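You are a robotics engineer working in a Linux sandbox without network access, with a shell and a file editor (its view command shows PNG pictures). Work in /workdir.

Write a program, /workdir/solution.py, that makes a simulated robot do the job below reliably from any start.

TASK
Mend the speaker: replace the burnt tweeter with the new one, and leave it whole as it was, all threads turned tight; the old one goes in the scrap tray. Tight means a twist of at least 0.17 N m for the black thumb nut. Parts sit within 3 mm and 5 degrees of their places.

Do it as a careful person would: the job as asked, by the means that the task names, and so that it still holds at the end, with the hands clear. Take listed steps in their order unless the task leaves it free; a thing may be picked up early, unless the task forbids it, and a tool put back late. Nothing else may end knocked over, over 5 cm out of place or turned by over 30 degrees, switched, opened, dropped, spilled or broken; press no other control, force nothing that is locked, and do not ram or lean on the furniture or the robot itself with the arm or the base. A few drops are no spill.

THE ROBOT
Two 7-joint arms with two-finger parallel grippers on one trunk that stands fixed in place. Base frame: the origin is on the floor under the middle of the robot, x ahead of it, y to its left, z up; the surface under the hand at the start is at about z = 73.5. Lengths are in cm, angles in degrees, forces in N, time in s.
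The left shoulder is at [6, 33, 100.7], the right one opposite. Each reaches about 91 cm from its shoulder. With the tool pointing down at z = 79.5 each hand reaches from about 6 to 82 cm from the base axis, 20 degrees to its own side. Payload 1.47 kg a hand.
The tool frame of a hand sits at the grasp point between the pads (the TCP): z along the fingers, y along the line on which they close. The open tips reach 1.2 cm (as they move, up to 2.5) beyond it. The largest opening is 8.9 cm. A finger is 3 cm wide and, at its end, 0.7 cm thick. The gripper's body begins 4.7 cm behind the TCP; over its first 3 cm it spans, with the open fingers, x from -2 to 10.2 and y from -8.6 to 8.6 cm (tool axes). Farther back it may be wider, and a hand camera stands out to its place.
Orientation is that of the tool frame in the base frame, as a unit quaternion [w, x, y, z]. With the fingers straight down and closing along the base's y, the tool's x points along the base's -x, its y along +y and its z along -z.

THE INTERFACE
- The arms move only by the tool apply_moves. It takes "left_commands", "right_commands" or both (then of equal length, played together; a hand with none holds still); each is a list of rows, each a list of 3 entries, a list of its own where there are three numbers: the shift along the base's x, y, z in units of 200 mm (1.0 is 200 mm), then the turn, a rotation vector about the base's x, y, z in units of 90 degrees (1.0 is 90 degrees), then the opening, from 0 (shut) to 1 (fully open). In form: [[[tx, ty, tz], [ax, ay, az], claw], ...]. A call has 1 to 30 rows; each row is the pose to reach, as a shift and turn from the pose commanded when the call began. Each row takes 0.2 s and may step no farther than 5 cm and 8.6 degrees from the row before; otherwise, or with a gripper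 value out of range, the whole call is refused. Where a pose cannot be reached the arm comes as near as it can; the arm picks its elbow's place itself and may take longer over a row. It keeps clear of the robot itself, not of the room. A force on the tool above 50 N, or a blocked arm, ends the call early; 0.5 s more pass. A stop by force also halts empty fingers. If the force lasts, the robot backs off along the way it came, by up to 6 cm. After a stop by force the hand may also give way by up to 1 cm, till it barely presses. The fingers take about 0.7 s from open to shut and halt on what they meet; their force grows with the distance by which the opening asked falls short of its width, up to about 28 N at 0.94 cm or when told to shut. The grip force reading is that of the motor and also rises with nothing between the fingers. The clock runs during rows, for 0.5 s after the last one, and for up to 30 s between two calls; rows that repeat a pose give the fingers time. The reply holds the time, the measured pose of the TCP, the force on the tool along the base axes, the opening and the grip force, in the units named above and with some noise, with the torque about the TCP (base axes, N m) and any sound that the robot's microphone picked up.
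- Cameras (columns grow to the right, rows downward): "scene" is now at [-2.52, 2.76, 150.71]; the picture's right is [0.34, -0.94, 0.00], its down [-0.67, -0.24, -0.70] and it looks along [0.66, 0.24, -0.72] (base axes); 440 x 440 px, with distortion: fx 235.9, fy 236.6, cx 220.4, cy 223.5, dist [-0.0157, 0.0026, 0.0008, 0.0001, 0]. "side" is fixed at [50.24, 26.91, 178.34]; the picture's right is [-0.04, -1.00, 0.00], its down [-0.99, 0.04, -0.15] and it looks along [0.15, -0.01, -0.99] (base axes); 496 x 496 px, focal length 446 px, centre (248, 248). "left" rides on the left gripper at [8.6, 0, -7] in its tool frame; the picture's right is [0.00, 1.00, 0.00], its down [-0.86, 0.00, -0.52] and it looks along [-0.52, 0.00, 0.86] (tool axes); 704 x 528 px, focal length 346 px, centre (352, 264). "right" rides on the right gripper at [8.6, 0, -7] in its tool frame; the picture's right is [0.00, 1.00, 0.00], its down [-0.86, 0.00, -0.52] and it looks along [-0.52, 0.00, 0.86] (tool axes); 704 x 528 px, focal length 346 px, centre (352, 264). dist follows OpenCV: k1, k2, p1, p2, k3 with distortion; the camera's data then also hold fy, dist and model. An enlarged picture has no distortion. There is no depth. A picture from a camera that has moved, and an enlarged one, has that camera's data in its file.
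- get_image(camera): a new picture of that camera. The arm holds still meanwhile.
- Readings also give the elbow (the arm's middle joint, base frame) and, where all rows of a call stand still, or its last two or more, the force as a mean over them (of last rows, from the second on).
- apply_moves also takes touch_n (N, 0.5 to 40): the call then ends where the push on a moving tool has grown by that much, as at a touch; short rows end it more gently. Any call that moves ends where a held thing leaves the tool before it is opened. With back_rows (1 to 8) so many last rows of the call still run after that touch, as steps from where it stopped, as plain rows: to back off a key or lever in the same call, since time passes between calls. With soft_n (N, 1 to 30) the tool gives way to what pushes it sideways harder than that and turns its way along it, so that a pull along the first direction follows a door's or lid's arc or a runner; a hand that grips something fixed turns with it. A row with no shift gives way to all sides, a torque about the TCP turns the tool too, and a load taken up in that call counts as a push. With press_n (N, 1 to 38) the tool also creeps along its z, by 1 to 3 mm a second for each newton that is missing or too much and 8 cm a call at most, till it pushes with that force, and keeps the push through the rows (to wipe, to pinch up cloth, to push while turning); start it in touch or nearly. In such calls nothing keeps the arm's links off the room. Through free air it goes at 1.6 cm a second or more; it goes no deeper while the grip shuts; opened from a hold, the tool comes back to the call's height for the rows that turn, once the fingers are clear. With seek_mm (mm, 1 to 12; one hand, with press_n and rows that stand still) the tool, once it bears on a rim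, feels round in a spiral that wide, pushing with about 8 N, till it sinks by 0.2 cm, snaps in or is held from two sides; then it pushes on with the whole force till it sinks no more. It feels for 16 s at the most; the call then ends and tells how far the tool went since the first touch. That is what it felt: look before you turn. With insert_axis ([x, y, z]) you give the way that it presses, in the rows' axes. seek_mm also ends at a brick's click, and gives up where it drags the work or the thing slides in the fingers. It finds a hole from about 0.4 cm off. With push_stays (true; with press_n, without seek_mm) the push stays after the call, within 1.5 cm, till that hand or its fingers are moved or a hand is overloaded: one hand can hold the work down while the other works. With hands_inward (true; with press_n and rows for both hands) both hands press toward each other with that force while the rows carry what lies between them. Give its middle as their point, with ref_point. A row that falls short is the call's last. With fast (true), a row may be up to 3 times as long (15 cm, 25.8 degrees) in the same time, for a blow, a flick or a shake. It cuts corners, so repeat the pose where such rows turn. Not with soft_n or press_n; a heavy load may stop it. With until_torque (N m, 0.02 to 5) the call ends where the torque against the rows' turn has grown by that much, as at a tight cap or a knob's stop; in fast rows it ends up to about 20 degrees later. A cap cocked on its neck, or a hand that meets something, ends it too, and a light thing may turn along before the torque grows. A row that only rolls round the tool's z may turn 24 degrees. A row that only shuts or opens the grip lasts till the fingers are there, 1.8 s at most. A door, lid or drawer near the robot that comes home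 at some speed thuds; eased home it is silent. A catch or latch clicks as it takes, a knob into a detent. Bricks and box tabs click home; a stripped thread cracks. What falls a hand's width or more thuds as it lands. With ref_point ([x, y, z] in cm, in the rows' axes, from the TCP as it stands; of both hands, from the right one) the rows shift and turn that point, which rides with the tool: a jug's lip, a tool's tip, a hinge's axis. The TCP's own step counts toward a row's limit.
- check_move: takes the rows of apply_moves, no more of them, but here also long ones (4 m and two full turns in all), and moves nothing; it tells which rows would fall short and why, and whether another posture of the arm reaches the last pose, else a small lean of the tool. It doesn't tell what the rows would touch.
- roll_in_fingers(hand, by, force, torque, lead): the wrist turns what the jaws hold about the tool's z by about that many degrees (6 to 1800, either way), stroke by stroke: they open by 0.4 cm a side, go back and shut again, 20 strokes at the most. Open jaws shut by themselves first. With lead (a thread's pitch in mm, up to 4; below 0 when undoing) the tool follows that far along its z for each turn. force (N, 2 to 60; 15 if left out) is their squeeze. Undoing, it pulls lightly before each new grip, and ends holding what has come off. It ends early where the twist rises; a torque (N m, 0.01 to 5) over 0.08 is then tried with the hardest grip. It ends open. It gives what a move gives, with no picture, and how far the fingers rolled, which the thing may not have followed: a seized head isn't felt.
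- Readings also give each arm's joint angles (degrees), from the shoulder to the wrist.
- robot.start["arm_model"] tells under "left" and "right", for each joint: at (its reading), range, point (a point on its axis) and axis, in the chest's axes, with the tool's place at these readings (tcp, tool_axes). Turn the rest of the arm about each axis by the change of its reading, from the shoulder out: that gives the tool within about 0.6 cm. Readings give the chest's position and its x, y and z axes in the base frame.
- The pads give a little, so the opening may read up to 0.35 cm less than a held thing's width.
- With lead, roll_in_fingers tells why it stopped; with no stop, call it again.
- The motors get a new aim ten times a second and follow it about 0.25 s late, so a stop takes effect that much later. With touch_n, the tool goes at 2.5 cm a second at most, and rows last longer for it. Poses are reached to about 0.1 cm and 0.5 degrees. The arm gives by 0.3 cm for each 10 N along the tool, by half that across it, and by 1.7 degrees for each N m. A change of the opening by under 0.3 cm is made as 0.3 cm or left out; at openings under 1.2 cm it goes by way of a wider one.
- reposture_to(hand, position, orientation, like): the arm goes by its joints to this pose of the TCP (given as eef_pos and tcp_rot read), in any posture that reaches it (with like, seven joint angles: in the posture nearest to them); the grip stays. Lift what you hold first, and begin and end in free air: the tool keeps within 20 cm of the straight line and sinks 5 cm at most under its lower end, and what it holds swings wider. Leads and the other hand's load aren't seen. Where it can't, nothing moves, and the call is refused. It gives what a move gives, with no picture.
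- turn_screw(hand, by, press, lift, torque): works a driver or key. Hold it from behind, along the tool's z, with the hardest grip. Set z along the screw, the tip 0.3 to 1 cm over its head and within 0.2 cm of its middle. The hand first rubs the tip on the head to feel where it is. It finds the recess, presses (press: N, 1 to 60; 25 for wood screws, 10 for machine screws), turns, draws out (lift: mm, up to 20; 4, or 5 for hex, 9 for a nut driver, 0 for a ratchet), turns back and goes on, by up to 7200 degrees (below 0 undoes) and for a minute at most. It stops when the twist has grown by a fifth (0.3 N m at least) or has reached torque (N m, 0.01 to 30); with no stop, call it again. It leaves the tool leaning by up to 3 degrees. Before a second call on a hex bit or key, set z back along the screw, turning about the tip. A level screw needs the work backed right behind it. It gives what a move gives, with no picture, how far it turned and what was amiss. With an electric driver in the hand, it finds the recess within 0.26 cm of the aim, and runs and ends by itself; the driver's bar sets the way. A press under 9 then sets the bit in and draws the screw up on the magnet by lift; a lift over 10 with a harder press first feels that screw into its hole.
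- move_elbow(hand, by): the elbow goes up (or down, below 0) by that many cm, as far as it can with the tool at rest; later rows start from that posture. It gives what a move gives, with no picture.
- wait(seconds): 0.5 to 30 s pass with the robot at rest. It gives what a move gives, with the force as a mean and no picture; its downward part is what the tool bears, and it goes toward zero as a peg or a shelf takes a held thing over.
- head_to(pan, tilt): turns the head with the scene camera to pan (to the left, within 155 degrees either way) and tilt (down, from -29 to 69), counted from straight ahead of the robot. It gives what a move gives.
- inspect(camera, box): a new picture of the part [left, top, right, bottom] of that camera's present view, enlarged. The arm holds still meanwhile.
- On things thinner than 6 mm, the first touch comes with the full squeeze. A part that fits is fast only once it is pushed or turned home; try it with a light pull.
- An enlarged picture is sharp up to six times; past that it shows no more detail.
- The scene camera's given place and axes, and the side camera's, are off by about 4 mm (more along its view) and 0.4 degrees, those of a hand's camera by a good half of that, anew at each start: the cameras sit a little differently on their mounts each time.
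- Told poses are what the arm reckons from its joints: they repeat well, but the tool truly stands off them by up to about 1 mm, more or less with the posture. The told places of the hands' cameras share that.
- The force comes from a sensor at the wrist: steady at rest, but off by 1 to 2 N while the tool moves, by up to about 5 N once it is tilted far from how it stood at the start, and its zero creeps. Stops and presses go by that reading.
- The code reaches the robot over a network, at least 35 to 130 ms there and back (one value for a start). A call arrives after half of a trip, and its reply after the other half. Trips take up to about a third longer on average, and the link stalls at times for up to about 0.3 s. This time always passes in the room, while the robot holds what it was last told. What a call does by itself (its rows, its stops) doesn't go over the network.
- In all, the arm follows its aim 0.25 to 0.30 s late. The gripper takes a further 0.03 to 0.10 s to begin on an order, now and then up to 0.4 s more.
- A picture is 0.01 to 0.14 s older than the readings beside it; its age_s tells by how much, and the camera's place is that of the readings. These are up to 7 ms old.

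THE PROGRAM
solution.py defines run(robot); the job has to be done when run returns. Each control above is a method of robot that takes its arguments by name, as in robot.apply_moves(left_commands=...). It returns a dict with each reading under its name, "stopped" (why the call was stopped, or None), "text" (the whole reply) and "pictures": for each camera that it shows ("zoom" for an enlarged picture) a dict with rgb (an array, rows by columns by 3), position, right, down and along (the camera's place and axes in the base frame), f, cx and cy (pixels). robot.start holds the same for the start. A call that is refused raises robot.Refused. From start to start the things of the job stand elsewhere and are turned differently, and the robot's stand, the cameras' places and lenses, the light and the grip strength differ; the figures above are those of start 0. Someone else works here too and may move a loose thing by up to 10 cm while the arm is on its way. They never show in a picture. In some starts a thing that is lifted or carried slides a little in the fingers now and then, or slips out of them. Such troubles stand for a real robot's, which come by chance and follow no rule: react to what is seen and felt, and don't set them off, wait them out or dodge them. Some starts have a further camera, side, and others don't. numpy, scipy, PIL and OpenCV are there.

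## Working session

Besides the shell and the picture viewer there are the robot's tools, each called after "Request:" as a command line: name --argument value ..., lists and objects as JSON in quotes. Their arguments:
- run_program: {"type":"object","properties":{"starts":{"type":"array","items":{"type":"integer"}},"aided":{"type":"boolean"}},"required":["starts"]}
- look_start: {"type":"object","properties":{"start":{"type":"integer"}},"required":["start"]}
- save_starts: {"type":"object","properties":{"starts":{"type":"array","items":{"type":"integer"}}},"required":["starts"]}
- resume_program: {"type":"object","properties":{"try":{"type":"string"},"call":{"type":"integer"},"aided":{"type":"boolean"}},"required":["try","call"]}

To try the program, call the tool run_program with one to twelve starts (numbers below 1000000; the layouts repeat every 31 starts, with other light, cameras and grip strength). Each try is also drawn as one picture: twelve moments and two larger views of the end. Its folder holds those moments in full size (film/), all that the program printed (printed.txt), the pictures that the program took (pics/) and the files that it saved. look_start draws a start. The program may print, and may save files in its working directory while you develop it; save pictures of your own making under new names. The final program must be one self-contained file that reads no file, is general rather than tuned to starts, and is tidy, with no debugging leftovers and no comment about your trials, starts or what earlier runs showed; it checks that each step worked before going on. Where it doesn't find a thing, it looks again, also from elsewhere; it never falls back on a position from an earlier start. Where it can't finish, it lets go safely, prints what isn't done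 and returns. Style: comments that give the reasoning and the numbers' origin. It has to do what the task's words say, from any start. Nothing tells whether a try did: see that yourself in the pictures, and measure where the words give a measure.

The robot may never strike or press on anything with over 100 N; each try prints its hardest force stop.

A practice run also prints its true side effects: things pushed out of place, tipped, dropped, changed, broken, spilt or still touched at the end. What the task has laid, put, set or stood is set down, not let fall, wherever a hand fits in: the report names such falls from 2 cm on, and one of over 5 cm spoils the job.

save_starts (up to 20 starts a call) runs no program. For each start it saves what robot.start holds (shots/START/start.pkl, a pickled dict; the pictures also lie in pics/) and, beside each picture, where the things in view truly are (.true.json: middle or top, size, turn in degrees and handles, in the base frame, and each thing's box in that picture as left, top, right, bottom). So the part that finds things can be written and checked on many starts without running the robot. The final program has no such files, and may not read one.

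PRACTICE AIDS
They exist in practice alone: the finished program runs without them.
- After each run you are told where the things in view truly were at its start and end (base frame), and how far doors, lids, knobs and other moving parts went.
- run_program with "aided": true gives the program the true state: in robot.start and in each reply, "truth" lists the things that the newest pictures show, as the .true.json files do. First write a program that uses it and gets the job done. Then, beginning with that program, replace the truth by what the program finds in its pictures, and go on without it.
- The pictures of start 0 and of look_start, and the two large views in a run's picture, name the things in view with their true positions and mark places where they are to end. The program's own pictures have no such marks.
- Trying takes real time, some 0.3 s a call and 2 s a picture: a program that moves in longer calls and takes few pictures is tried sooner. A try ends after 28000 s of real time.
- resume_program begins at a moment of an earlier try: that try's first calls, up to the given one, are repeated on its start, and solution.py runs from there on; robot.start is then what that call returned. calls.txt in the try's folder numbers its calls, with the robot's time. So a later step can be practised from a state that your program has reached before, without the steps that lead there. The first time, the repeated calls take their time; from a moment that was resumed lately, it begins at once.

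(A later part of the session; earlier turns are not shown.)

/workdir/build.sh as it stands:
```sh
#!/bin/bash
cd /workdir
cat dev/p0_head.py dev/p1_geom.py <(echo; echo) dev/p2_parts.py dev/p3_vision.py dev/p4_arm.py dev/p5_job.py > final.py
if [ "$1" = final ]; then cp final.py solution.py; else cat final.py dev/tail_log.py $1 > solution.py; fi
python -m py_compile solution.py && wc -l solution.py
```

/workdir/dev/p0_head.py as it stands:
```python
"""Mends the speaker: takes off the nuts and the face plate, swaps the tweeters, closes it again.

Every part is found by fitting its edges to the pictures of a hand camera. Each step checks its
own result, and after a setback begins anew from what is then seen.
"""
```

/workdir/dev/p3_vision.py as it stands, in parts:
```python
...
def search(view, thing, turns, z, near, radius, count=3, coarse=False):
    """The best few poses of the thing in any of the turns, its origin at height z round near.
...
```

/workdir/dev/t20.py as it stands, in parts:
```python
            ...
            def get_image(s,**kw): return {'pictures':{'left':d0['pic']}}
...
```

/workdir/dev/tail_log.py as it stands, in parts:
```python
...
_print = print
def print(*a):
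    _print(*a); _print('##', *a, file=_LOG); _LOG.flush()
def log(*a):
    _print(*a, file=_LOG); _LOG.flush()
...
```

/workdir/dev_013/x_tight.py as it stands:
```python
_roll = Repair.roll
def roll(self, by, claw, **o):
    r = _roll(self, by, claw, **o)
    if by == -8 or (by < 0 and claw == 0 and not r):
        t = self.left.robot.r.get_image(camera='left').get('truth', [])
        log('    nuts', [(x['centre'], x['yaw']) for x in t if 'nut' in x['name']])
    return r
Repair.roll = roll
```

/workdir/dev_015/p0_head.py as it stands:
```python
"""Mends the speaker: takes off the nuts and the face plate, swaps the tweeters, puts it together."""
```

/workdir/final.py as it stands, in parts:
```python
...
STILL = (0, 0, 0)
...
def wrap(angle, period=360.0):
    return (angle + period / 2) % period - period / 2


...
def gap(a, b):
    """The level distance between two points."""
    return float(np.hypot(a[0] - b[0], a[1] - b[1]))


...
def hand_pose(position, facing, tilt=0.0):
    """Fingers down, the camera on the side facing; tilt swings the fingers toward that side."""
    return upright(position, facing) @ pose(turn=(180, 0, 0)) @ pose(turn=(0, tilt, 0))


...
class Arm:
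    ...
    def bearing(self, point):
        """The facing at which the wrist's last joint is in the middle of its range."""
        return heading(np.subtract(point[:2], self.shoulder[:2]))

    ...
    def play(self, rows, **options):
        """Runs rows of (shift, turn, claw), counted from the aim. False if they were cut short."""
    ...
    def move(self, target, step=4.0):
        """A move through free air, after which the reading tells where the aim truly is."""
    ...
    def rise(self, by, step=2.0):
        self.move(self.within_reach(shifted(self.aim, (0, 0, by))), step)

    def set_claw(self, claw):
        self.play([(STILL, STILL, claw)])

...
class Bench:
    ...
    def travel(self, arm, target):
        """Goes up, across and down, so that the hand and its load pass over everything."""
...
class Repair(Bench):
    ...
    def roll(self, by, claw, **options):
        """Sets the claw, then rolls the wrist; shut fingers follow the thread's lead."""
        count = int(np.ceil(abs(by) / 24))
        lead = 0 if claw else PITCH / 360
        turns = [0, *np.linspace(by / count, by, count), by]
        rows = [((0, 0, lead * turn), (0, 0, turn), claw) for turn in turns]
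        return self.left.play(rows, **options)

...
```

```bash
cd /workdir && cat > dev/marg.py <<'EOF'
import re,glob,sys
for f in sorted(glob.glob(f'runs/{sys.argv[1]}/log.txt')):
    L=open(f).read().split('\n'); tw=[]; cur=[]; sh={}; fal={}; fmax=0; seek=0; held=[]
    for i,l in enumerate(L):
        if 'roll<tighten' in l: cur.append(float(re.search(r' T (\S+)',l)[1]))
        elif cur: tw.append((sorted(cur)[-3],cur[-1])); cur=[]
        m=re.match(r'    see (.*?) ([\d.]+) (True|False) .*?\[([\d., ]*)\] (\[.*?\])? ?TRUE',l)
        if m:
            k=m[1].split()[-1]; v=re.findall(r'\[([\d., ]*)\]',l[l.index(m[3]):l.index('TRUE')])
            if m[3]=='True':
                v=[float(x) for x in v[-1].split(',')]; sh[k]=min(sh.get(k,1),max(v))
            else: fal[k]=fal.get(k,0)+1
        m=re.search(r'F \[(.*?)\]',l)
        if m: fmax=max(fmax,sum(float(x)**2 for x in m[1].split(','))**.5)
        if re.match(r'\d+ t\S+ seat<',l): seek+=1
    print(f.split('/')[1],tw,sh,'miss',fal,'F',round(fmax),'seek',seek)
EOF
python dev/marg.py '021_*'
```

```text
021_start132 [(0.24, 0.26), (0.28, 0.2)] {'speaker': 0.91, 'tray': 0.73, 'tweeter': 0.77, 'nut': 0.72, 'plate': 0.94} miss {'tray': 1} F 18 seek 0
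021_start137 [(0.21, 0.06), (0.2, 0.14)] {'speaker': 0.91, 'tray': 0.74, 'tweeter': 0.89, 'nut': 0.72, 'plate': 0.94} miss {'tweeter': 2} F 16 seek 0
021_start141 [(0.21, 0.15), (0.25, 0.25)] {'speaker': 0.88, 'tray': 0.82, 'tweeter': 0.89, 'nut': 0.75, 'plate': 0.93} miss {'tweeter': 4} F 11 seek 0
021_start142 [(0.22, 0.19), (0.25, 0.21)] {'speaker': 0.91, 'tray': 0.56, 'tweeter': 0.86, 'nut': 0.73, 'plate': 0.91} miss {'tweeter': 1, 'speaker': 5, 'tray': 1} F 9 seek 0
021_start145 [(0.22, 0.15), (0.21, 0.14)] {'speaker': 0.91, 'tray': 0.88, 'tweeter': 0.89, 'nut': 0.7, 'plate': 0.88} miss {'tweeter': 4, 'nut': 2} F 9 seek 0
021_start147 [(0.24, 0.08), (0.21, 0.09)] {'speaker': 0.86, 'tray': 0.81, 'tweeter': 0.88, 'nut': 0.74, 'plate': 0.95} miss {'tweeter': 4} F 11 seek 0
021_start148 [(0.24, 0.22), (0.22, 0.24)] {'speaker': 0.9, 'tray': 0.68, 'tweeter': 0.83, 'nut': 0.75, 'plate': 0.91} miss {'speaker': 5} F 17 seek 0
021_start149 [(0.19, 0.16), (0.22, 0.06)] {'speaker': 0.82, 'tray': 0.83, 'tweeter': 0.88, 'nut': 0.74, 'plate': 0.94} miss {'tweeter': 5, 'speaker': 6, 'nut': 2} F 17 seek 0
021_start150 [(0.25, 0.13), (0.25, 0.0)] {'speaker': 0.81, 'tray': 0.65, 'tweeter': 0.89, 'nut': 0.67, 'plate': 0.95} miss {'tweeter': 4, 'nut': 1} F 9 seek 0
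021_start151 [(0.29, 0.1), (0.4, 0.19)] {'speaker': 0.75, 'tray': 0.58, 'tweeter': 0.9, 'nut': 0.71, 'plate': 0.95} miss {'tweeter': 5, 'speaker': 10} F 17 seek 0
021_start152 [(0.24, 0.04), (0.22, 0.19)] {'speaker': 0.84, 'tray': 0.79, 'tweeter': 0.84, 'nut': 0.72, 'plate': 0.88} miss {'nut': 4, 'tweeter': 2} F 9 seek 0
021_start153 [(0.17, 0.09), (0.16, 0.11)] {'speaker': 0.91, 'tray': 0.83, 'tweeter': 0.91, 'nut': 0.7, 'plate': 0.94} miss {'tweeter': 4, 'speaker': 2} F 19 seek 0
```

```bash
cd /workdir && for s in 153 149 137 151; do echo $s; grep "tighten\|roll<screw_on.*stopped" runs/021_start$s/log.txt | sed -E 's/^([0-9]+) t[0-9.]+ ([a-z_]+<[a-z_]+).* T ([-0-9.]+) w ([0-9.]+) g ([0-9.]+).*/\2 \3 \5/' | awk '{ if ($1=="roll<tighten") {printf "%s ", $2; g=$3} else printf "\n[%s %s g%s] ", $1, $2, g } END {print ""}'; done; grep -h "roll<screw_on.*stopped" runs/021_start153/log.txt | cut -c1-330
```

```text
153

[roll<screw_on -0.08 g] 
[set_claw<tighten -0.02 g] 
[move<tighten -0.03 g] -0.01 0.02 0.16 0.12 0.2 0.16 0.15 0.13 0.05 0.06 0.23 0.17 0.14 0.05 0.09 
[set_claw<tighten -0.02 g28.0] 
[roll<screw_on -0.09 g28.0] 
[set_claw<tighten -0.02 g28.0] 
[move<tighten -0.03 g28.0] 0.05 0.08 0.1 0.24 0.14 0.16 0.1 0.11 0.03 0.13 0.2 0.14 0.15 0.07 0.11 
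[set_claw<tighten -0.03 g28.2] 
149

[roll<screw_on -0.05 g] 
[set_claw<tighten 0.01 g] 
[move<tighten -0.01 g] 0.06 0.1 0.11 0.19 0.21 0.11 0.18 0.11 0.02 0.2 0.19 0.15 0.1 0.08 0.16 
[set_claw<tighten 0.01 g28.3] 
[roll<screw_on -0.03 g28.3] 
[set_claw<tighten 0.0 g28.3] 
[move<tighten 0.01 g28.3] 0.06 0.08 0.15 0.22 0.31 0.19 0.22 0.13 0.1 0.16 0.29 0.19 0.1 0.11 0.06 
[set_claw<tighten 0.0 g27.6] 
137

[roll<screw_on -0.07 g] 
[set_claw<tighten -0.02 g] 
[move<tighten -0.02 g] 0.07 0.07 0.09 0.14 0.21 0.25 0.24 0.19 0.15 0.03 0.13 0.19 0.18 0.09 0.06 
[set_claw<tighten -0.01 g27.9] 
[roll<screw_on -0.03 g27.9] 
[set_claw<tighten -0.02 g27.9] 
[move<tighten -0.01 g27.9] 0.05 0.07 0.13 0.16 0.16 0.23 0.2 0.17 0.1 0.17 0.31 0.12 0.14 0.07 0.14 
[set_claw<tighten -0.01 g28.1] 
151

[roll<screw_on -0.1 g] 
[set_claw<tighten 0.0 g] 
[move<tighten 0.0 g] 0.09 0.14 0.17 0.17 0.29 0.38 0.22 0.21 0.1 0.08 0.34 0.29 0.22 0.21 0.1 
[set_claw<tighten 0.01 g28.6] 
[roll<screw_on -0.04 g28.6] 
[set_claw<tighten -0.01 g28.6] 
[move<tighten 0.0 g28.6] 0.12 0.06 0.11 0.2 0.31 0.4 0.44 0.26 0.14 0.13 0.25 0.4 0.31 0.25 0.19 
[set_claw<tighten 0.0 g27.7] 
317 t559.9 roll<screw_on l [75.4, 22.64, 85.15] f3.7 l0.3 F [3.3, -0.2, -0.1] T -0.08 w 2.32 g 28.4 stopped in row 7 (left hand): the torque grew by the amount asked; the commanded pose is now the measured one
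392 t685.8 roll<screw_on l [66.68, 24.86, 85.14] f7.0 l0.2 F [2.7, -0.4, 0.0] T -0.09 w 2.32 g 27.6 stopped in row 7 (left hand): the torque grew by the amount asked; the commanded pose is now the measured one
```

```bash
cd /workdir && grep -h "heard" runs/021_*/log.txt | sed 's/.*heard/heard/' | sort | uniq -c; grep -n "Done: screw the near" -B6 runs/021_start153/log.txt | cut -c1-140; grep -n "close_on<unscrew" -A1 runs/021_start153/log.txt | cut -c1-150 | head -5; tail -3 runs/021_start153/calls.txt | cut -c1-150
cat > dev/x_undo.py <<'EOF'
def run(robot):
    b = Bench(robot); arm = b.left
    arm.set_claw(0.44)
    for p in PLACES:
        p = np.array([*p, 85.15])
        b.travel(arm, hand_pose(p + (0, 0, 4), arm.bearing(p) - 30)); arm.move(hand_pose(p, arm.bearing(p) - 30), 1.0)
        idle = arm["ft_torque"][2]; arm.set_claw(0.0); t = []
        for k in range(30):
            arm.play([(STILL, (0, 0, 2), 0.0)] * 2); t.append(round(arm["ft_torque"][2] - idle, 2))
        _print(p, t); arm.set_claw(0.44); arm.rise(4)
PLACES = [(66.68, 24.86), (75.4, 22.64)]
EOF
./build.sh dev/x_undo.py
```

```text
499-410 t707.5 set_claw<tighten<screw_on l [66.58, 24.82, 85.14] f-52.5 l0.4 F [-0.2, -0.4, -0.1] T -0.03 w 3.96 g 0.0
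500-411 t708.9 move<check_down<screw_on l [66.66, 24.77, 89.17] f-52.5 l0.3 F [-0.2, -0.1, -0.1] T -0.03 w 3.96 g 0.0
501-412 get_image look<check_down<screw_on
502-    see speaker 1.5 True [70.97 23.7  81.  ] -14.1 [0.98, 0.98, 0.98, 0.98]  TRUE []
503-413 inspect look_closely<see<see<check_down<screw_on
504-    see near nut 1.5 True [66.62 24.83 82.4 ] 0.0 [0.9, 0.9, 0.76, 0.47] [0.76] TRUE []
505:## Done: screw the near nut tight.
75:46 t82.8 move<close_on<unscrew<take_off_nut l [66.66, 24.79, 88.17] f-127.5 l0.2 F [-0.2, 0.0, 0.0] T 0.0 w 3.89 g 0.0
76:47 t85.0 close_on<unscrew<take_off_nut l [66.68, 24.81, 85.08] f-127.5 l0.2 F [0.1, -0.3, 0.2] T 0.01 w 3.89 g 0.1
77:48 t86.0 set_claw<close_on<unscrew<take_off_nut l [66.65, 24.85, 85.2] f-127.5 l0.2 F [-1.1, 0.3, 0.0] T 0.01 w 2.37 g 27.6
78-49 t89.0 roll<unscrew<take_off_nut l [66.67, 24.83, 85.25] f112.4 l0.2 F [0.0, -0.3, 0.2] T 0.03 w 2.37 g 28.2
--
422 721.8 s apply_moves
423 721.9 s get_image
424 723.6 s apply_moves
1686 solution.py
```

Request:
resume_program --try "021_start153" --call 413

```text
start 153: the program ran to its end; ended at 784 s after 71 calls; force stops 0; side effects: none; picture: runs/022_start153/film.png
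truly, at the start (base frame, cm): cherry wall speaker middle [70.3, 16.8, 78.3], turned -107.0 degrees; new tweeter middle [67.0, -9.2, 75.1], turned 84.0 degrees; aluminium face plate middle [72.3, 23.3, 81.7], turned -107.0 degrees; black thumb nut middle [68.0, 24.6, 83.1], turned -107.0 degrees; black thumb nut middle [76.6, 22.0, 83.1], turned -107.0 degrees; burnt tweeter middle [72.3, 23.3, 80.8], turned -107.0 degrees; scrap top [66.0, 39.5, 73.9], turned -90.0 degrees; scrap tray middle [66.0, 39.5, 74.7], turned -90.0 degrees
truly, at the end (base frame, cm): cherry wall speaker middle [69.3, 17.2, 78.3], turned -104.0 degrees; new tweeter middle [71.0, 23.8, 80.8], turned 104.0 degrees; aluminium face plate middle [71.0, 23.8, 81.7], turned -104.0 degrees; black thumb nut middle [66.6, 24.8, 83.1], turned 64.0 degrees; black thumb nut middle [75.3, 22.7, 83.1], turned 93.0 degrees; burnt tweeter middle [66.1, 39.4, 75.5], turned -83.0 degrees; scrap top [66.0, 39.5, 73.9], turned -90.0 degrees; scrap tray middle [66.0, 39.5, 74.7], turned -90.0 degrees; leaflet middle [97.2, 50.9, 86.8], turned -80.0 degrees; leaflet middle [98.6, -12.0, 86.8], turned 90.0 degrees
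[66.68 24.86 85.15] [-0.13, -0.07, -0.11, -0.09, -0.03, 0.01, -0.12, -0.14, -0.17, -0.29, -0.19, -0.11, -0.22, -0.21, -0.16, -0.17, -0.08, -0.06, -0.06, -0.08, -0.07, -0.04, -0.05, -0.02, -0.03, -0.01, -0.02, -0.05, -0.04, 0.02]
[75.4  22.64 85.15] [-0.09, -0.09, -0.08, -0.09, 0.0, -0.09, -0.18, -0.15, -0.2, -0.17, -0.15, -0.17, -0.09, -0.21, -0.05, -0.14, -0.07, -0.12, -0.06, -0.09, -0.01, -0.05, -0.02, -0.07, -0.03, -0.01, -0.04, -0.03, -0.04, -0.03]
```

```bash
cd /workdir && grep -l roll_in_fingers runs/*/calls.txt; grep -l roll_in_fingers dev/*.py dev_0*/*.py; ls dev; grep -h -i "roll" runs/00[4-9]*/printed.txt runs/01[0-2]*/printed.txt | cut -c1-300 | head -20
```

```text
runs/005_start1/calls.txt
runs/006_start1/calls.txt
runs/007_start1/calls.txt
runs/008_start1/calls.txt
dev/e1.py
dev/e2.py
dev_013/e1.py
dev_013/e2.py
dev_015/e1.py
dev_015/e2.py
cal30.pkl
e1.py
e2.py
e3.py
e30.py
e31.py
e32.py
e33.py
e34.py
e35.py
e4.py
e5.py
e6.py
e7.py
lib0.py
marg.py
mont.py
p0_head.py
p1_geom.py
p2_parts.py
p3_vision.py
p4_arm.py
p5_job.py
pm.py
shapes.py
solution_013.py
sub.py
t1.py
t10.py
t11.py
t12.py
t13.py
t14.py
t15.py
t16.py
t17.py
t18.py
t19.py
t2.py
t20.py
t21.py
t22.py
t23.py
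t24.py
t3.py
t30.py
t31.py
t32.py
t33.py
t34.py
t35.py
t36.py
t37.py
t4.py
t5.py
t6.py
t7.py
t8.py
t9.py
tail_log.py
x_drop.py
x_slip.py
x_tight.py
x_undo.py
roll_in_fingers t87.7 p[59.24 22.6  85.4 ] yaw-0.2 z[ 0.  0. -1.] F[-0.2, 0.2, -0.3] T[-0.02, -0.03, 0.0] w3.55 g0.2 st=None fingers rolled: -360.0 strokes: 3
roll_in_fingers t120.4 p[59.2  22.62 85.54] yaw-0.0 z[ 0.01 -0.01 -1.  ] F[-0.1, 0.0, -0.3] T[0.01, -0.01, -0.01] w3.55 g0.0 st=None fingers rolled: -360.0 strokes: 3
roll_in_fingers t152.6 p[59.27 22.6  85.66] yaw0.0 z[ 0.01  0.   -1.  ] F[-0.2, -0.2, -0.1] T[0.05, -0.04, -0.01] w3.55 g0.0 st=None fingers rolled: -360.0 strokes: 3
roll_in_fingers t185.3 p[59.25 22.59 85.73] yaw0.0 z[ 0.  0. -1.] F[-0.5, -0.1, 0.1] T[0.01, -0.07, 0.0] w3.55 g0.0 st=None fingers rolled: -360.0 strokes: 3
roll_in_fingers t218.0 p[59.23 22.59 85.87] yaw0.2 z[-0.  0. -1.] F[-0.2, 0.0, 0.0] T[0.02, -0.03, 0.0] w3.55 g0.1 st=None fingers rolled: -360.0 strokes: 3
roll_in_fingers t250.8 p[59.2  22.61 86.07] yaw0.3 z[-0.   -0.01 -1.  ] F[-0.3, 0.0, 0.3] T[0.01, -0.05, 0.0] w3.55 g0.0 st=None fingers rolled: -360.0 strokes: 3
roll_in_fingers t267.8 p[59.23 22.7  86.57] yaw0.3 z[ 0.   -0.01 -1.  ] F[-0.3, 0.2, -0.1] T[-0.02, -0.05, -0.01] w2.33 g28.0 st=it has come off its thread and is still held fingers rolled: -180.0 strokes: 2 stopped: it has come off its thread and is still held
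roll_in_fingers t359.7 p[59.22 22.63 86.07] yaw-179.7 z[ 0.   -0.01 -1.  ] F[-0.4, 0.1, 0.2] T[0.01, -0.06, -0.01] w3.55 g0.1 st=None fingers rolled: 360.0 strokes: 3
roll_in_fingers t379.7 p[59.17 22.63 85.96] yaw-0.0 z[ 0.   -0.01 -1.  ] F[-0.2, 0.1, 0.1] T[0.0, -0.04, 0.0] w3.55 g0.0 st=None fingers rolled: 360.0 strokes: 3
roll_in_fingers t407.5 p[59.17 22.65 85.82] yaw0.1 z[ 0.   -0.01 -1.  ] F[-0.5, 0.2, 0.4] T[-0.02, -0.09, 0.0] w3.55 g0.1 st=None fingers rolled: 360.0 strokes: 3
roll_in_fingers t435.8 p[59.21 22.65 85.73] yaw0.2 z[ 0.   -0.01 -1.  ] F[-0.6, 0.2, 0.3] T[-0.01, -0.1, 0.01] w3.55 g0.1 st=None fingers rolled: 360.0 strokes: 3
roll_in_fingers t463.5 p[59.17 22.62 85.64] yaw0.2 z[-0.01 -0.   -1.  ] F[-0.6, 0.1, 0.1] T[-0.01, -0.1, 0.01] w3.55 g0.1 st=None fingers rolled: 360.0 strokes: 3
roll_in_fingers t491.0 p[59.21 22.62 85.59] yaw-0.1 z[-0.01  0.   -1.  ] F[-0.8, 0.2, 0.2] T[-0.03, -0.13, 0.01] w3.55 g0.1 st=None fingers rolled: 360.0 strokes: 3
roll_in_fingers t511.7 p[59.22 22.62 85.57] yaw151.0 z[-0.01  0.   -1.  ] F[-0.9, 0.4, 0.0] T[-0.05, -0.15, 0.01] w3.55 g0.1 st=the twist at the wrist rose to the torque asked for fingers rolled: 17.0 strokes: 2 stopped: the twist at the wrist rose to the torque asked for
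roll r0.8 t37.9 p[67.07 22.85 88.04] yaw50.6 z[-0. -0. -1.] F[-0.1, 0.5, 0.1] T[-0.07, -0.02, 0.01] w3.75 g0.0 st=None
roll r5.8 t46.7 p[66.99 22.95 85.16] yaw50.4 z[ 0.01  0.01 -1.  ] F[0.3, -0.1, 0.1] T[0.01, 0.04, 0.0] w3.69 g0.0 st=None
roll r6.0 t52.5 p[67.   22.9  85.26] yaw50.6 z[ 0.01  0.   -1.  ] F[-0.1, 0.3, 0.2] T[-0.05, -0.01, 0.01] w3.69 g0.1 st=None
roll r6.7 t58.4 p[66.99 22.91 85.26] yaw50.2 z[ 0.01  0.   -1.  ] F[-0.1, -0.3, -0.5] T[0.03, -0.01, 0.0] w3.69 g0.1 st=None
roll r5.9 t64.4 p[67.03 22.94 85.38] yaw50.4 z[ 0.01 -0.   -1.  ] F[0.3, 0.0, 0.0] T[0.0, 0.05, 0.0] w3.69 g0.0 st=None
roll r5.3 t70.0 p[67.05 22.97 85.49] yaw50.4 z[ 0.01  0.   -1.  ] F[0.5, 0.2, 0.2] T[-0.02, 0.05, 0.0] w3.69 g0.0 st=None
```

```bash
cd /workdir && cat dev/x_tight.py; for r in 009_start30 010_start30 011_start30 012_start30 012_start1 008_start1; do echo == $r; tail -12 runs/$r/printed.txt | cut -c1-260; done
```

```text
_roll = Repair.roll
def roll(self, by, claw, **o):
    r = _roll(self, by, claw, **o)
    if by == -6 and self.left.robot.n % 3 == 0 or (by < 0 and claw == 0 and not r):
        t = self.left.robot.r.get_image(camera='left').get('truth', [])
        log('    nuts', [(x['centre'], x['yaw']) for x in t if 'nut' in x['name']])
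    return r
Repair.roll = roll
== 009_start30
       black thu [58.6, 59.6, 75.6] 154.0 0
       black thu [67.6, 59.5, 75.6] 150.0 0
       burnt twe [66.0, 39.5, 75.5] -90.0 0
       scrap tra [66.1, 39.5, 74.7] -90.0 0
pic 37 holez r0.8
       cherry wa [70.5, 15.6, 78.3] -98.0 0
       new tweet [55.3, 0.4, 75.1] 95.0 0
       aluminium [63.1, 59.5, 74.2] -90.0 0
       black thu [58.6, 59.6, 75.6] 154.0 0
       black thu [67.6, 59.5, 75.6] 150.0 0
       burnt twe [66.0, 39.5, 75.5] -90.0 0
       scrap tra [66.1, 39.5, 74.7] -90.0 0
== 010_start30
OFF (0, 0)
go r0.8 t360.7 p[71.45 22.36 86.09] yaw172.1 z[ 0.  0. -1.] F[-0.2, 0.0, -1.6] T[0.0, -0.02, 0.0] w5.61 g27.7 st=None
fix r0.7 t361.6 p[71.58 22.27 86.08] yaw172.1 z[ 0.  0. -1.] F[0.2, -0.1, -1.7] T[0.02, 0.03, 0.0] w5.61 g27.8 st=None
touch r3.5 t365.4 p[71.53 22.28 83.51] yaw172.1 z[ 0. -0. -1.] F[0.1, 0.0, 0.1] T[0.01, -0.19, 0.0] w5.61 g27.5 st=stopped in row 16 (left hand): the force on the tool changed
pic 42 platein r1.0
   TR [([71.5, 22.3, 81.7], -98.0, 0), ([70.5, 15.6, 78.3], -98.0, 0)]
grip0.85 r1.2 t366.9 p[71.52 22.29 83.51] yaw172.1 z[-0.  0. -1.] F[0.0, -0.1, -0.1] T[0.01, 0.0, 0.0] w7.56 g0.1 st=None
go r1.1 t368.6 p[71.52 22.3  87.4 ] yaw172.1 z[-0.  0. -1.] F[0.8, 0.1, 0.3] T[0.0, 0.11, 0.0] w7.56 g0.1 st=None
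pic 43 platedone r0.7
go r0.5 t369.5 p[71.41 22.3  91.2 ] yaw172.1 z[-0.  0. -1.] F[0.0, 0.3, -1.3] T[-0.04, 0.0, 0.0] w7.56 g0.0 st=None
pic 44 platedone r0.6
   TR [([71.5, 22.3, 81.7], -98.0, 0)]
== 011_start30
go r1.5 t504.9 p[67.05 22.97 85.15] yaw-149.4 z[ 0. -0. -1.] F[0.1, 0.1, -0.3] T[-0.01, 0.01, 0.01] w3.69 g0.0 st=None
grip0.00 r1.0 t505.9 p[67.01 22.95 85.17] yaw-149.5 z[ 0. -0. -1.] F[-0.1, 0.1, -0.2] T[0.1, 0.08, -0.07] w2.4 g27.9 st=None
tight r1.4 t507.0 p[67.   22.94 85.17] yaw-159.4 z[ 0. -0. -1.] F[-0.1, 0.2, 0.1] T[-0.01, 0.0, 0.15] w2.4 g27.6 st=None
tight r1.7 t508.0 p[67.   22.93 85.17] yaw-169.2 z[ 0.  0. -1.] F[0.1, 0.0, 0.2] T[-0.01, 0.05, 0.18] w2.31 g27.6 st=None
tight r1.6 t509.0 p[67.01 22.93 85.17] yaw-179.0 z[ 0.  0. -1.] F[0.0, 0.0, 0.1] T[-0.02, 0.01, 0.29] w2.4 g28.0 st=None
tight r1.2 t510.1 p[67.01 22.93 85.17] yaw170.9 z[ 0. -0. -1.] F[-0.3, 0.1, -0.1] T[0.1, -0.05, 0.08] w2.4 g28.2 st=None
tight r1.7 t511.1 p[67.02 22.93 85.17] yaw160.9 z[ 0.  0. -1.] F[0.0, -0.3, 0.1] T[0.01, -0.01, 0.19] w2.31 g27.2 st=None
tight r1.3 t512.1 p[67.02 22.93 85.17] yaw150.9 z[-0.  0. -1.] F[0.3, -0.7, 0.2] T[-0.02, 0.02, 0.21] w2.4 g28.6 st=None
pic 16 nuton r0.9
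   TR [([67.0, 22.9, 83.1], -125.0, 0), ([66.0, 51.0, 74.2], 150.0, 0)]
grip0.42 r1.0 t513.2 p[67.01 22.94 85.17] yaw150.5 z[-0. -0. -1.] F[-0.1, -0.2, 0.1] T[0.03, -0.02, 0.0] w3.69 g0.0 st=None
go r0.9 t514.9 p[67.   22.95 89.05] yaw150.5 z[-0. -0. -1.] F[-0.1, -0.1, 0.2] T[0.02, -0.01, 0.0] w3.69 g0.0 st=None
== 012_start30
Done: find the speaker, the tray and the new tweeter.
Done: measure the speaker.
Done: take off the near nut.
Done: take off the far nut.
Trouble: there is no bare place for the face plate.
Trouble: there is no bare place for the face plate.
Trouble: there is no bare place for the face plate.
Trouble: there is no bare place for the face plate.
Trouble: there is no bare place for the face plate.
Trouble: there is no bare place for the face plate.
Not done: take off the face plate; put the burnt tweeter in the scrap tray; put the new tweeter in; put the face plate back; screw the far nut tight; screw the near nut tight; slide the speaker back
== 012_start1
Trouble: the speaker isn't where it was.
Trouble: the speaker isn't where it was.
Done: measure the speaker.
Done: take off the near nut.
Done: take off the far nut.
Trouble: there is no bare place for the face plate.
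Trouble: there is no bare place for the face plate.
Trouble: there is no bare place for the face plate.
Trouble: there is no bare place for the face plate.
Trouble: there is no bare place for the face plate.
Trouble: there is no bare place for the face plate.
Not done: take off the face plate; put the burnt tweeter in the scrap tray; put the new tweeter in; put the face plate back; screw the far nut tight; screw the near nut tight; slide the speaker back
== 008_start1
cw t792.4 p[64.89 29.54 84.89] yaw159.7 z[-0. -0. -1.] F[-2.6, 2.2, 0.3] T[0.16, -0.17, 0.45] w2.35 g27.9 st=None
M cw yaw 159.1 nut -61.0 w 2.35 mean 0.120 [0.24, 0.07, 0.08, 0.13, 0.0, 0.2]
cw t800.2 p[64.89 29.55 84.88] yaw156.7 z[-0. -0. -1.] F[-0.6, 2.8, 0.1] T[0.05, -0.12, 0.41] w2.35 g27.9 st=None
M cw yaw 156.2 nut -62.0 w 2.35 mean 0.247 [0.32, 0.37, 0.25, 0.28, 0.12, 0.14]
cw t808.0 p[64.9  29.55 84.88] yaw153.4 z[ 0. -0. -1.] F[-0.1, 2.5, 0.4] T[0.04, -0.12, 0.31] w2.35 g27.6 st=None
M cw yaw 153.0 nut -63.0 w 2.35 mean 0.210 [0.33, 0.2, 0.23, 0.15, 0.24, 0.11]
cw t815.8 p[64.91 29.55 84.88] yaw150.6 z[ 0. -0. -1.] F[0.9, 2.8, 0.3] T[0.06, -0.06, 0.35] w2.4 g27.8 st=None
M cw yaw 150.1 nut -63.0 w 2.4 mean 0.167 [0.17, 0.22, 0.08, 0.14, 0.22, 0.17]
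cw t823.7 p[64.92 29.55 84.88] yaw147.4 z[-0. -0. -1.] F[1.4, 1.9, 0.4] T[0.16, -0.21, 0.3] w2.4 g27.5 st=None
M cw yaw 147.0 nut -63.0 w 2.4 mean 0.118 [0.17, 0.05, 0.24, 0.1, -0.02, 0.17]
cw t831.5 p[64.93 29.54 84.88] yaw144.4 z[-0.  0. -1.] F[1.1, 3.0, 0.4] T[-0.01, -0.1, 0.32] w2.4 g27.5 st=None
M cw yaw 144.0 nut -64.0 w 2.4 mean 0.090 [0.21, 0.18, 0.0, 0.01, 0.11, 0.03]
```

```bash
cd /workdir && grep "^M " runs/008_start1/printed.txt | cut -c1-120; grep -h "nuts \[" -B1 runs/01*/log.txt | grep -v "^--" | sed -E 's/^([0-9]+) t[0-9.]+ ([a-z_]+<[a-z_]+).* (f[-0-9.]+) .* T ([-0-9.]+) w ([0-9.]+).*/\2 \3 T\4/' | paste - - | cut -c1-150 | head -40
```

```text
M start yaw -179.9 nut -40.0 w 2.35 mean 0.030 [0.07, 0.04, 0.0, 0.05, 0.03, -0.01]
M ccw yaw -177.1 nut -38.0 w 2.35 mean 0.018 [0.01, -0.03, 0.02, 0.03, 0.04, 0.04]
M ccw yaw -174.3 nut -35.0 w 2.35 mean 0.008 [0.0, 0.01, 0.0, 0.01, 0.02, 0.01]
M ccw yaw -171.1 nut -32.0 w 2.35 mean 0.003 [0.0, 0.01, 0.01, -0.02, 0.0, 0.02]
M ccw yaw -168.4 nut -30.0 w 2.35 mean 0.018 [0.04, 0.03, 0.02, 0.04, 0.0, -0.02]
M ccw yaw -165.4 nut -27.0 w 2.35 mean 0.008 [0.02, 0.01, -0.03, 0.03, 0.03, -0.01]
M ccw yaw -162.1 nut -24.0 w 2.35 mean 0.010 [-0.01, 0.01, 0.02, 0.01, 0.02, 0.01]
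M ccw yaw -159.1 nut -21.0 w 2.33 mean 0.007 [0.02, 0.03, 0.01, -0.02, -0.02, 0.02]
M ccw yaw -156.1 nut -18.0 w 2.33 mean 0.020 [0.03, 0.04, 0.01, 0.03, 0.0, 0.01]
M ccw yaw -153.3 nut -15.0 w 2.33 mean 0.002 [0.0, 0.02, -0.01, -0.01, -0.01, 0.02]
M ccw yaw -150.1 nut -12.0 w 2.33 mean -0.007 [-0.02, -0.01, -0.02, 0.02, 0.01, -0.02]
M ccw yaw -147.5 nut -10.0 w 2.33 mean 0.007 [0.02, -0.01, 0.0, 0.01, 0.0, 0.02]
M ccw yaw -144.4 nut -6.0 w 2.33 mean -0.008 [0.01, -0.01, -0.03, -0.03, 0.02, -0.01]
M ccw yaw -141.0 nut -3.0 w 2.33 mean 0.000 [0.0, 0.02, -0.01, 0.0, -0.01, 0.0]
M ccw yaw -138.4 nut -1.0 w 2.33 mean -0.013 [-0.03, -0.01, -0.02, -0.02, -0.01, 0.01]
M cw yaw -141.0 nut -3.0 w 2.33 mean -0.005 [-0.01, 0.01, -0.01, -0.01, 0.01, -0.02]
M cw yaw -144.0 nut -6.0 w 2.33 mean -0.012 [0.02, -0.03, -0.04, 0.01, -0.03, 0.0]
M cw yaw -147.2 nut -9.0 w 2.33 mean -0.008 [0.0, -0.03, 0.0, 0.0, -0.03, 0.01]
M cw yaw -150.0 nut -12.0 w 2.33 mean -0.002 [0.0, 0.01, 0.0, 0.02, -0.05, 0.01]
M cw yaw -153.3 nut -15.0 w 2.33 mean -0.012 [-0.01, 0.0, 0.0, -0.03, 0.0, -0.03]
M cw yaw -156.0 nut -18.0 w 2.33 mean 0.008 [0.0, 0.02, 0.03, -0.01, 0.01, 0.0]
M cw yaw -159.2 nut -21.0 w 2.33 mean -0.000 [-0.02, 0.02, 0.01, 0.02, -0.02, -0.01]
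M cw yaw -162.2 nut -24.0 w 2.33 mean 0.007 [0.02, 0.03, 0.01, 0.0, 0.0, -0.02]
M cw yaw -165.2 nut -27.0 w 2.33 mean 0.013 [0.0, 0.01, 0.01, 0.0, 0.02, 0.04]
M cw yaw -168.2 nut -30.0 w 2.33 mean 0.013 [0.02, 0.05, 0.0, 0.0, 0.01, 0.0]
M cw yaw -171.2 nut -33.0 w 2.33 mean 0.003 [0.0, 0.02, -0.01, 0.01, 0.01, -0.01]
M cw yaw -174.0 nut -36.0 w 2.33 mean 0.003 [-0.06, 0.01, 0.05, 0.03, -0.04, 0.03]
M cw yaw -177.3 nut -39.0 w 2.33 mean 0.025 [0.08, 0.0, -0.09, 0.09, 0.04, 0.03]
M cw yaw 179.8 nut -43.0 w 2.33 mean 0.068 [0.04, 0.15, -0.01, 0.01, 0.12, 0.1]
M cw yaw 176.8 nut -46.0 w 2.33 mean 0.062 [0.12, 0.08, -0.02, 0.05, -0.01, 0.15]
M cw yaw 173.9 nut -48.0 w 2.33 mean 0.143 [0.21, -0.03, 0.22, 0.19, 0.13, 0.14]
M cw yaw 171.1 nut -51.0 w 2.33 mean 0.032 [0.27, 0.1, -0.1, -0.09, 0.07, -0.06]
M cw yaw 168.1 nut -54.0 w 2.33 mean 0.135 [0.17, 0.18, 0.11, 0.19, 0.12, 0.04]
M cw yaw 165.1 nut -56.0 w 2.35 mean 0.170 [0.16, 0.17, 0.29, 0.13, 0.14, 0.13]
M cw yaw 162.3 nut -59.0 w 2.35 mean 0.180 [0.38, 0.2, 0.18, 0.03, 0.2, 0.09]
M cw yaw 159.1 nut -61.0 w 2.35 mean 0.120 [0.24, 0.07, 0.08, 0.13, 0.0, 0.2]
M cw yaw 156.2 nut -62.0 w 2.35 mean 0.247 [0.32, 0.37, 0.25, 0.28, 0.12, 0.14]
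M cw yaw 153.0 nut -63.0 w 2.35 mean 0.210 [0.33, 0.2, 0.23, 0.15, 0.24, 0.11]
M cw yaw 150.1 nut -63.0 w 2.4 mean 0.167 [0.17, 0.22, 0.08, 0.14, 0.22, 0.17]
M cw yaw 147.0 nut -63.0 w 2.4 mean 0.118 [0.17, 0.05, 0.24, 0.1, -0.02, 0.17]
M cw yaw 144.0 nut -64.0 w 2.4 mean 0.090 [0.21, 0.18, 0.0, 0.01, 0.11, 0.03]
roll<roll f5.6 T-0.01	    nuts [([54.7, 31.1, 74.2], 45.0), ([69.4, 15.7, 83.1], 81.0)]
roll<roll f21.7 T0.03	    nuts [([54.7, 31.1, 74.2], 45.0), ([69.4, 15.7, 83.1], 73.0)]
roll<roll f13.7 T0.1	    nuts [([54.7, 31.1, 74.2], 45.0), ([69.4, 15.7, 83.1], 65.0)]
roll<roll f5.8 T0.13	    nuts [([54.7, 31.1, 74.2], 45.0), ([69.4, 15.7, 83.1], 57.0)]
roll<roll f-1.9 T0.21	    nuts [([54.7, 31.1, 74.2], 45.0), ([69.4, 15.7, 83.1], 52.0)]
roll<roll f-10.3 T0.11	    nuts [([54.7, 31.1, 74.2], 45.0), ([69.4, 15.7, 83.1], 52.0)]
roll<roll f-18.4 T0.03	    nuts [([54.7, 31.1, 74.2], 45.0), ([69.4, 15.7, 83.1], 52.0)]
roll<roll f-26.0 T0.18	    nuts [([54.7, 31.1, 74.2], 45.0), ([69.4, 15.7, 83.1], 51.0)]
roll<roll f-34.2 T0.22	    nuts [([54.7, 31.1, 74.2], 45.0), ([69.4, 15.7, 83.1], 47.0)]
roll<roll f-42.2 T0.18	    nuts [([54.7, 31.1, 74.2], 45.0), ([69.4, 15.7, 83.1], 47.0)]
roll<roll f103.6 T-0.18	    nuts [([54.7, 31.1, 74.2], 45.0), ([69.4, 15.7, 83.1], 57.0)]
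roll<roll f21.9 T0.09	    nuts [([54.7, 31.1, 74.2], 45.0), ([69.4, 15.7, 83.1], 57.0)]
roll<roll f13.9 T0.09	    nuts [([54.7, 31.1, 74.2], 45.0), ([69.4, 15.7, 83.1], 57.0)]
roll<roll f6.3 T0.16	    nuts [([54.7, 31.1, 74.2], 45.0), ([69.4, 15.7, 83.1], 53.0)]
roll<roll f-1.6 T0.27	    nuts [([54.7, 31.1, 74.2], 45.0), ([69.4, 15.7, 83.1], 48.0)]
roll<roll f-9.5 T0.11	    nuts [([54.7, 31.1, 74.2], 45.0), ([69.4, 15.7, 83.1], 47.0)]
roll<roll f-17.8 T0.12	    nuts [([54.7, 31.1, 74.2], 45.0), ([69.4, 15.7, 83.1], 47.0)]
roll<roll f-26.0 T0.13	    nuts [([54.7, 31.1, 74.2], 45.0), ([69.4, 15.7, 83.1], 47.0)]
roll<roll f-33.7 T0.25	    nuts [([54.7, 31.1, 74.2], 45.0), ([69.4, 15.7, 83.1], 46.0)]
roll<roll f-41.8 T0.11	    nuts [([54.7, 31.1, 74.2], 45.0), ([69.4, 15.7, 83.1], 46.0)]
roll<roll f102.9 T-0.19	    nuts [([54.7, 31.1, 74.2], 45.0), ([69.4, 15.7, 83.1], 56.0)]
roll<roll f22.0 T0.1	    nuts [([54.7, 31.1, 74.2], 45.0), ([69.4, 15.7, 83.1], 56.0)]
roll<roll f13.9 T0.08	    nuts [([54.7, 31.1, 74.2], 45.0), ([69.4, 15.7, 83.1], 55.0)]
roll<roll f6.5 T0.16	    nuts [([54.7, 31.1, 74.2], 45.0), ([69.4, 15.7, 83.1], 53.0)]
roll<roll f-1.7 T0.18	    nuts [([54.7, 31.1, 74.2], 45.0), ([69.4, 15.7, 83.1], 48.0)]
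roll<roll f-9.8 T0.22	    nuts [([54.7, 31.1, 74.2], 45.0), ([69.4, 15.7, 83.1], 47.0)]
roll<roll f-17.9 T0.09	    nuts [([54.7, 31.1, 74.2], 45.0), ([69.4, 15.7, 83.1], 47.0)]
roll<roll f-26.1 T0.02	    nuts [([54.7, 31.1, 74.2], 45.0), ([69.4, 15.7, 83.1], 47.0)]
roll<roll f-33.6 T0.25	    nuts [([54.7, 31.1, 74.2], 45.0), ([69.4, 15.7, 83.1], 46.0)]
roll<roll f-41.7 T0.1	    nuts [([54.7, 31.1, 74.2], 45.0), ([69.4, 15.7, 83.1], 46.0)]
roll<roll f100.8 T-0.25	    nuts [([54.7, 31.1, 74.2], 45.0), ([69.4, 15.7, 83.1], 54.0)]
roll<roll f22.1 T0.09	    nuts [([54.7, 31.1, 74.2], 45.0), ([69.4, 15.7, 83.1], 54.0)]
roll<roll f14.1 T0.04	    nuts [([54.7, 31.1, 74.2], 45.0), ([69.4, 15.7, 83.1], 54.0)]
roll<roll f6.2 T0.15	    nuts [([54.7, 31.1, 74.2], 45.0), ([69.4, 15.7, 83.1], 53.0)]
roll<roll f-1.6 T0.23	    nuts [([54.7, 31.1, 74.2], 45.0), ([69.4, 15.7, 83.1], 48.0)]
roll<roll f-9.6 T0.21	    nuts [([54.7, 31.1, 74.2], 45.0), ([69.4, 15.7, 83.1], 47.0)]
roll<roll f-17.7 T0.11	    nuts [([54.7, 31.1, 74.2], 45.0), ([69.4, 15.7, 83.1], 47.0)]
roll<roll f-25.9 T0.09	    nuts [([54.7, 31.1, 74.2], 45.0), ([69.4, 15.7, 83.1], 47.0)]
roll<roll f-33.5 T0.27	    nuts [([54.7, 31.1, 74.2], 45.0), ([69.4, 15.7, 83.1], 46.0)]
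roll<roll f-41.8 T0.19	    nuts [([54.7, 31.1, 74.2], 45.0), ([69.4, 15.7, 83.1], 46.0)]
```

```bash
cd /workdir && python - <<'EOF'
import re
P={}
for s in (149,137,145,141):
    L=open(f'runs/021_start{s}/log.txt').read().split('\n')
    i=L.index('## Done: screw the near nut tight.'); n=max(int(l.split()[0]) for l in L[:i] if l[:1].isdigit())
    pts=[eval(re.search(r'l (\[.*?\])',l)[1])[:2] for l in L if 'move<tighten' in l]
    last=[l for l in L[:i] if 'move<check_down' in l][-1]
    P[tuple(eval(re.search(r'l (\[.*?\])',last)[1])[:2])]=pts[::-1]; print(s,n,pts)
open('dev/x_undo.py','w').write('''
def run(robot):
    b = Bench(robot); arm = b.left
    arm.set_claw(0.44)
    def yaw(p):
        t = [x for x in robot.get_image(camera='left')['truth'] if 'nut' in x['name'] and 'centre' in x and gap(x['centre'], p) < 1]
        return t[0]['yaw'] if t else np.nan
    for p in PLACES[min(PLACES, key=lambda k: gap(k, arm.aim[:3, 3]))]:
        p = np.array([*p, 85.15])
        b.travel(arm, hand_pose(p + (0, 0, 4), arm.bearing(p) - 30)); y0 = yaw(p); arm.move(hand_pose(p, arm.bearing(p) - 30), 1.0)
        idle = arm["ft_torque"][2]; arm.set_claw(0.0); t = []
        b.roll(80, 0.0); arm.set_claw(0.44); arm.set_claw(0.0)
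        y = yaw(p); b.roll(-(wrap(y - y0) - 40), 0.0)
        for k in range(11):
            b.roll(-4, 0.0); r = []
            for j in range(8):
                arm.play([(STILL, STILL, 0.0)]); r.append(arm["ft_torque"][2] - idle)
            t.append((wrap(yaw(p) - y0), round(float(np.mean(r)), 2)))
        _print(y0, t); arm.set_claw(0.44); arm.rise(4)
PLACES = '''+repr(P)+'\n')
EOF
./build.sh dev/x_undo.py
```

```text
149 483 [[74.41, 18.97], [65.51, 18.38]]
137 406 [[75.01, 20.88], [66.28, 22.95]]
145 374 [[74.55, 22.45], [65.59, 23.02]]
141 387 [[74.97, 21.53], [66.36, 19.44]]
1695 solution.py
```

Request:
resume_program --try "021_start145" --call 374 --aided true

```text
start 145: the program crashed; ended at 681 s after 5 calls; force stops 0; side effects: tr nut0 is still touched; picture: runs/023_start145/film.png
truly, at the start (base frame, cm): cherry wall speaker middle [69.7, 15.9, 78.3], turned -93.0 degrees; new tweeter middle [60.6, -9.0, 75.1], turned -49.0 degrees; aluminium face plate middle [70.1, 22.7, 81.7], turned -93.0 degrees; black thumb nut middle [65.6, 22.9, 83.1], turned -93.0 degrees; black thumb nut middle [74.6, 22.4, 83.1], turned -93.0 degrees; burnt tweeter middle [70.1, 22.7, 80.8], turned -93.0 degrees; scrap top [66.0, 39.5, 73.9], turned -90.0 degrees
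truly, at the end (base frame, cm): cherry wall speaker middle [69.7, 15.9, 78.3], turned -93.0 degrees; new tweeter middle [70.1, 22.8, 80.8], turned -22.0 degrees; aluminium face plate middle [70.0, 22.7, 81.7], turned -93.0 degrees; black thumb nut middle [65.5, 23.0, 83.1], turned 169.0 degrees; black thumb nut middle [74.5, 22.5, 83.1], turned 51.0 degrees; burnt tweeter middle [65.9, 39.4, 75.5], turned -72.0 degrees; scrap top [66.0, 39.5, 73.9], turned -90.0 degrees; scrap tray middle [66.0, 39.5, 74.7], turned -90.0 degrees; leaflet middle [97.0, 34.5, 86.8], turned -81.0 degrees
Traceback (most recent call last):
  File "solution.py", line 1687, in run
    b.roll(80, 0.0); arm.set_claw(0.44); arm.set_claw(0.0)
    ^^^^^^
AttributeError: 'Bench' object has no attribute 'roll'
```

Request:
resume_program --try "021_start149" --call 483 --aided true

```text
start 149: the program crashed; ended at 907 s after 5 calls; force stops 0; side effects: tr nut0 is still touched; picture: runs/024_start149/film.png
truly, at the start (base frame, cm): cherry wall speaker middle [71.5, 11.5, 78.3], turned -88.0 degrees; new tweeter middle [80.0, -11.7, 75.1], turned 39.0 degrees; aluminium face plate middle [71.3, 18.3, 81.7], turned -88.0 degrees; black thumb nut middle [66.8, 18.2, 83.1], turned -88.0 degrees; black thumb nut middle [75.8, 18.5, 83.1], turned -88.0 degrees; burnt tweeter middle [71.3, 18.3, 80.8], turned -88.0 degrees; scrap top [66.0, 39.5, 73.9], turned -90.0 degrees
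truly, at the end (base frame, cm): cherry wall speaker middle [70.4, 12.0, 78.3], turned -86.0 degrees; new tweeter middle [69.9, 18.7, 80.8], turned 100.0 degrees; aluminium face plate middle [70.0, 18.8, 81.7], turned -86.0 degrees; black thumb nut middle [65.4, 18.4, 83.1], turned 75.0 degrees; black thumb nut middle [74.4, 19.1, 83.1], turned 49.0 degrees; burnt tweeter middle [65.9, 39.3, 75.5], turned -75.0 degrees; scrap top [66.0, 39.5, 73.9], turned -90.0 degrees; scrap tray middle [66.0, 39.5, 74.7], turned -90.0 degrees; leaflet middle [94.6, 48.5, 86.8], turned -87.0 degrees
Traceback (most recent call last):
  File "solution.py", line 1687, in run
    b.roll(80, 0.0); arm.set_claw(0.44); arm.set_claw(0.0)
    ^^^^^^
AttributeError: 'Bench' object has no attribute 'roll'
```

```bash
cd /workdir && sed -i 's/b = Bench(robot)/b = Repair(robot)/' dev/x_undo.py && ./build.sh dev/x_undo.py
```

```text
1695 solution.py
```

Request:
resume_program --try "021_start145" --call 374 --aided true

```text
start 145: the program ran to its end; ended at 878 s after 243 calls; force stops 0; side effects: none; picture: runs/025_start145/film.png
truly, at the start (base frame, cm): cherry wall speaker middle [69.7, 15.9, 78.3], turned -93.0 degrees; new tweeter middle [60.6, -9.0, 75.1], turned -49.0 degrees; aluminium face plate middle [70.1, 22.7, 81.7], turned -93.0 degrees; black thumb nut middle [65.6, 22.9, 83.1], turned -93.0 degrees; black thumb nut middle [74.6, 22.4, 83.1], turned -93.0 degrees; burnt tweeter middle [70.1, 22.7, 80.8], turned -93.0 degrees; scrap top [66.0, 39.5, 73.9], turned -90.0 degrees
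truly, at the end (base frame, cm): cherry wall speaker middle [69.7, 15.9, 78.3], turned -93.0 degrees; new tweeter middle [70.1, 22.8, 80.8], turned -22.0 degrees; aluminium face plate middle [70.0, 22.7, 81.7], turned -93.0 degrees; black thumb nut middle [65.5, 23.0, 83.1], turned 171.0 degrees; black thumb nut middle [74.5, 22.5, 83.1], turned 52.0 degrees; burnt tweeter middle [65.9, 39.4, 75.5], turned -72.0 degrees; scrap top [66.0, 39.5, 73.9], turned -90.0 degrees; scrap tray middle [66.0, 39.5, 74.7], turned -90.0 degrees; leaflet middle [97.0, 34.5, 86.8], turned -81.0 degrees; leaflet middle [98.6, -12.0, 86.8], turned 90.0 degrees
169.0 [(36.0, -0.01), (32.0, -0.0), (28.0, 0.0), (25.0, 0.0), (21.0, 0.02), (17.0, -0.01), (14.0, 0.02), (11.0, 0.07), (8.0, 0.08), (5.0, 0.11), (2.0, 0.17)]
51.0 [(36.0, -0.01), (32.0, -0.02), (28.0, -0.02), (24.0, 0.01), (20.0, -0.01), (17.0, 0.0), (13.0, 0.03), (10.0, 0.04), (7.0, 0.05), (4.0, 0.09), (1.0, 0.11)]
```

Request:
resume_program --try "021_start149" --call 483 --aided true

```text
start 149: the program ran to its end; ended at 1114 s after 243 calls; force stops 0; side effects: none; picture: runs/026_start149/film.png
truly, at the start (base frame, cm): cherry wall speaker middle [71.5, 11.5, 78.3], turned -88.0 degrees; new tweeter middle [80.0, -11.7, 75.1], turned 39.0 degrees; aluminium face plate middle [71.3, 18.3, 81.7], turned -88.0 degrees; black thumb nut middle [66.8, 18.2, 83.1], turned -88.0 degrees; black thumb nut middle [75.8, 18.5, 83.1], turned -88.0 degrees; burnt tweeter middle [71.3, 18.3, 80.8], turned -88.0 degrees; scrap top [66.0, 39.5, 73.9], turned -90.0 degrees
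truly, at the end (base frame, cm): cherry wall speaker middle [70.4, 11.9, 78.3], turned -86.0 degrees; new tweeter middle [69.9, 18.7, 80.8], turned 100.0 degrees; aluminium face plate middle [70.0, 18.8, 81.7], turned -86.0 degrees; black thumb nut middle [65.5, 18.4, 83.1], turned 77.0 degrees; black thumb nut middle [74.4, 19.0, 83.1], turned 52.0 degrees; burnt tweeter middle [65.9, 39.3, 75.5], turned -75.0 degrees; scrap top [66.0, 39.5, 73.9], turned -90.0 degrees; scrap tray middle [66.0, 39.5, 74.7], turned -90.0 degrees; leaflet middle [94.6, 48.5, 86.8], turned -87.0 degrees; leaflet middle [98.6, -12.0, 86.8], turned 90.0 degrees
75.0 [(36.0, -0.02), (32.0, -0.01), (28.0, -0.01), (24.0, -0.02), (21.0, 0.01), (17.0, 0.01), (14.0, 0.02), (10.0, 0.05), (7.0, 0.04), (4.0, 0.07), (2.0, 0.11)]
50.0 [(36.0, -0.01), (32.0, -0.0), (29.0, 0.02), (25.0, 0.04), (21.0, 0.04), (17.0, 0.02), (14.0, 0.01), (10.0, 0.06), (7.0, 0.05), (4.0, 0.07), (2.0, 0.12)]
```

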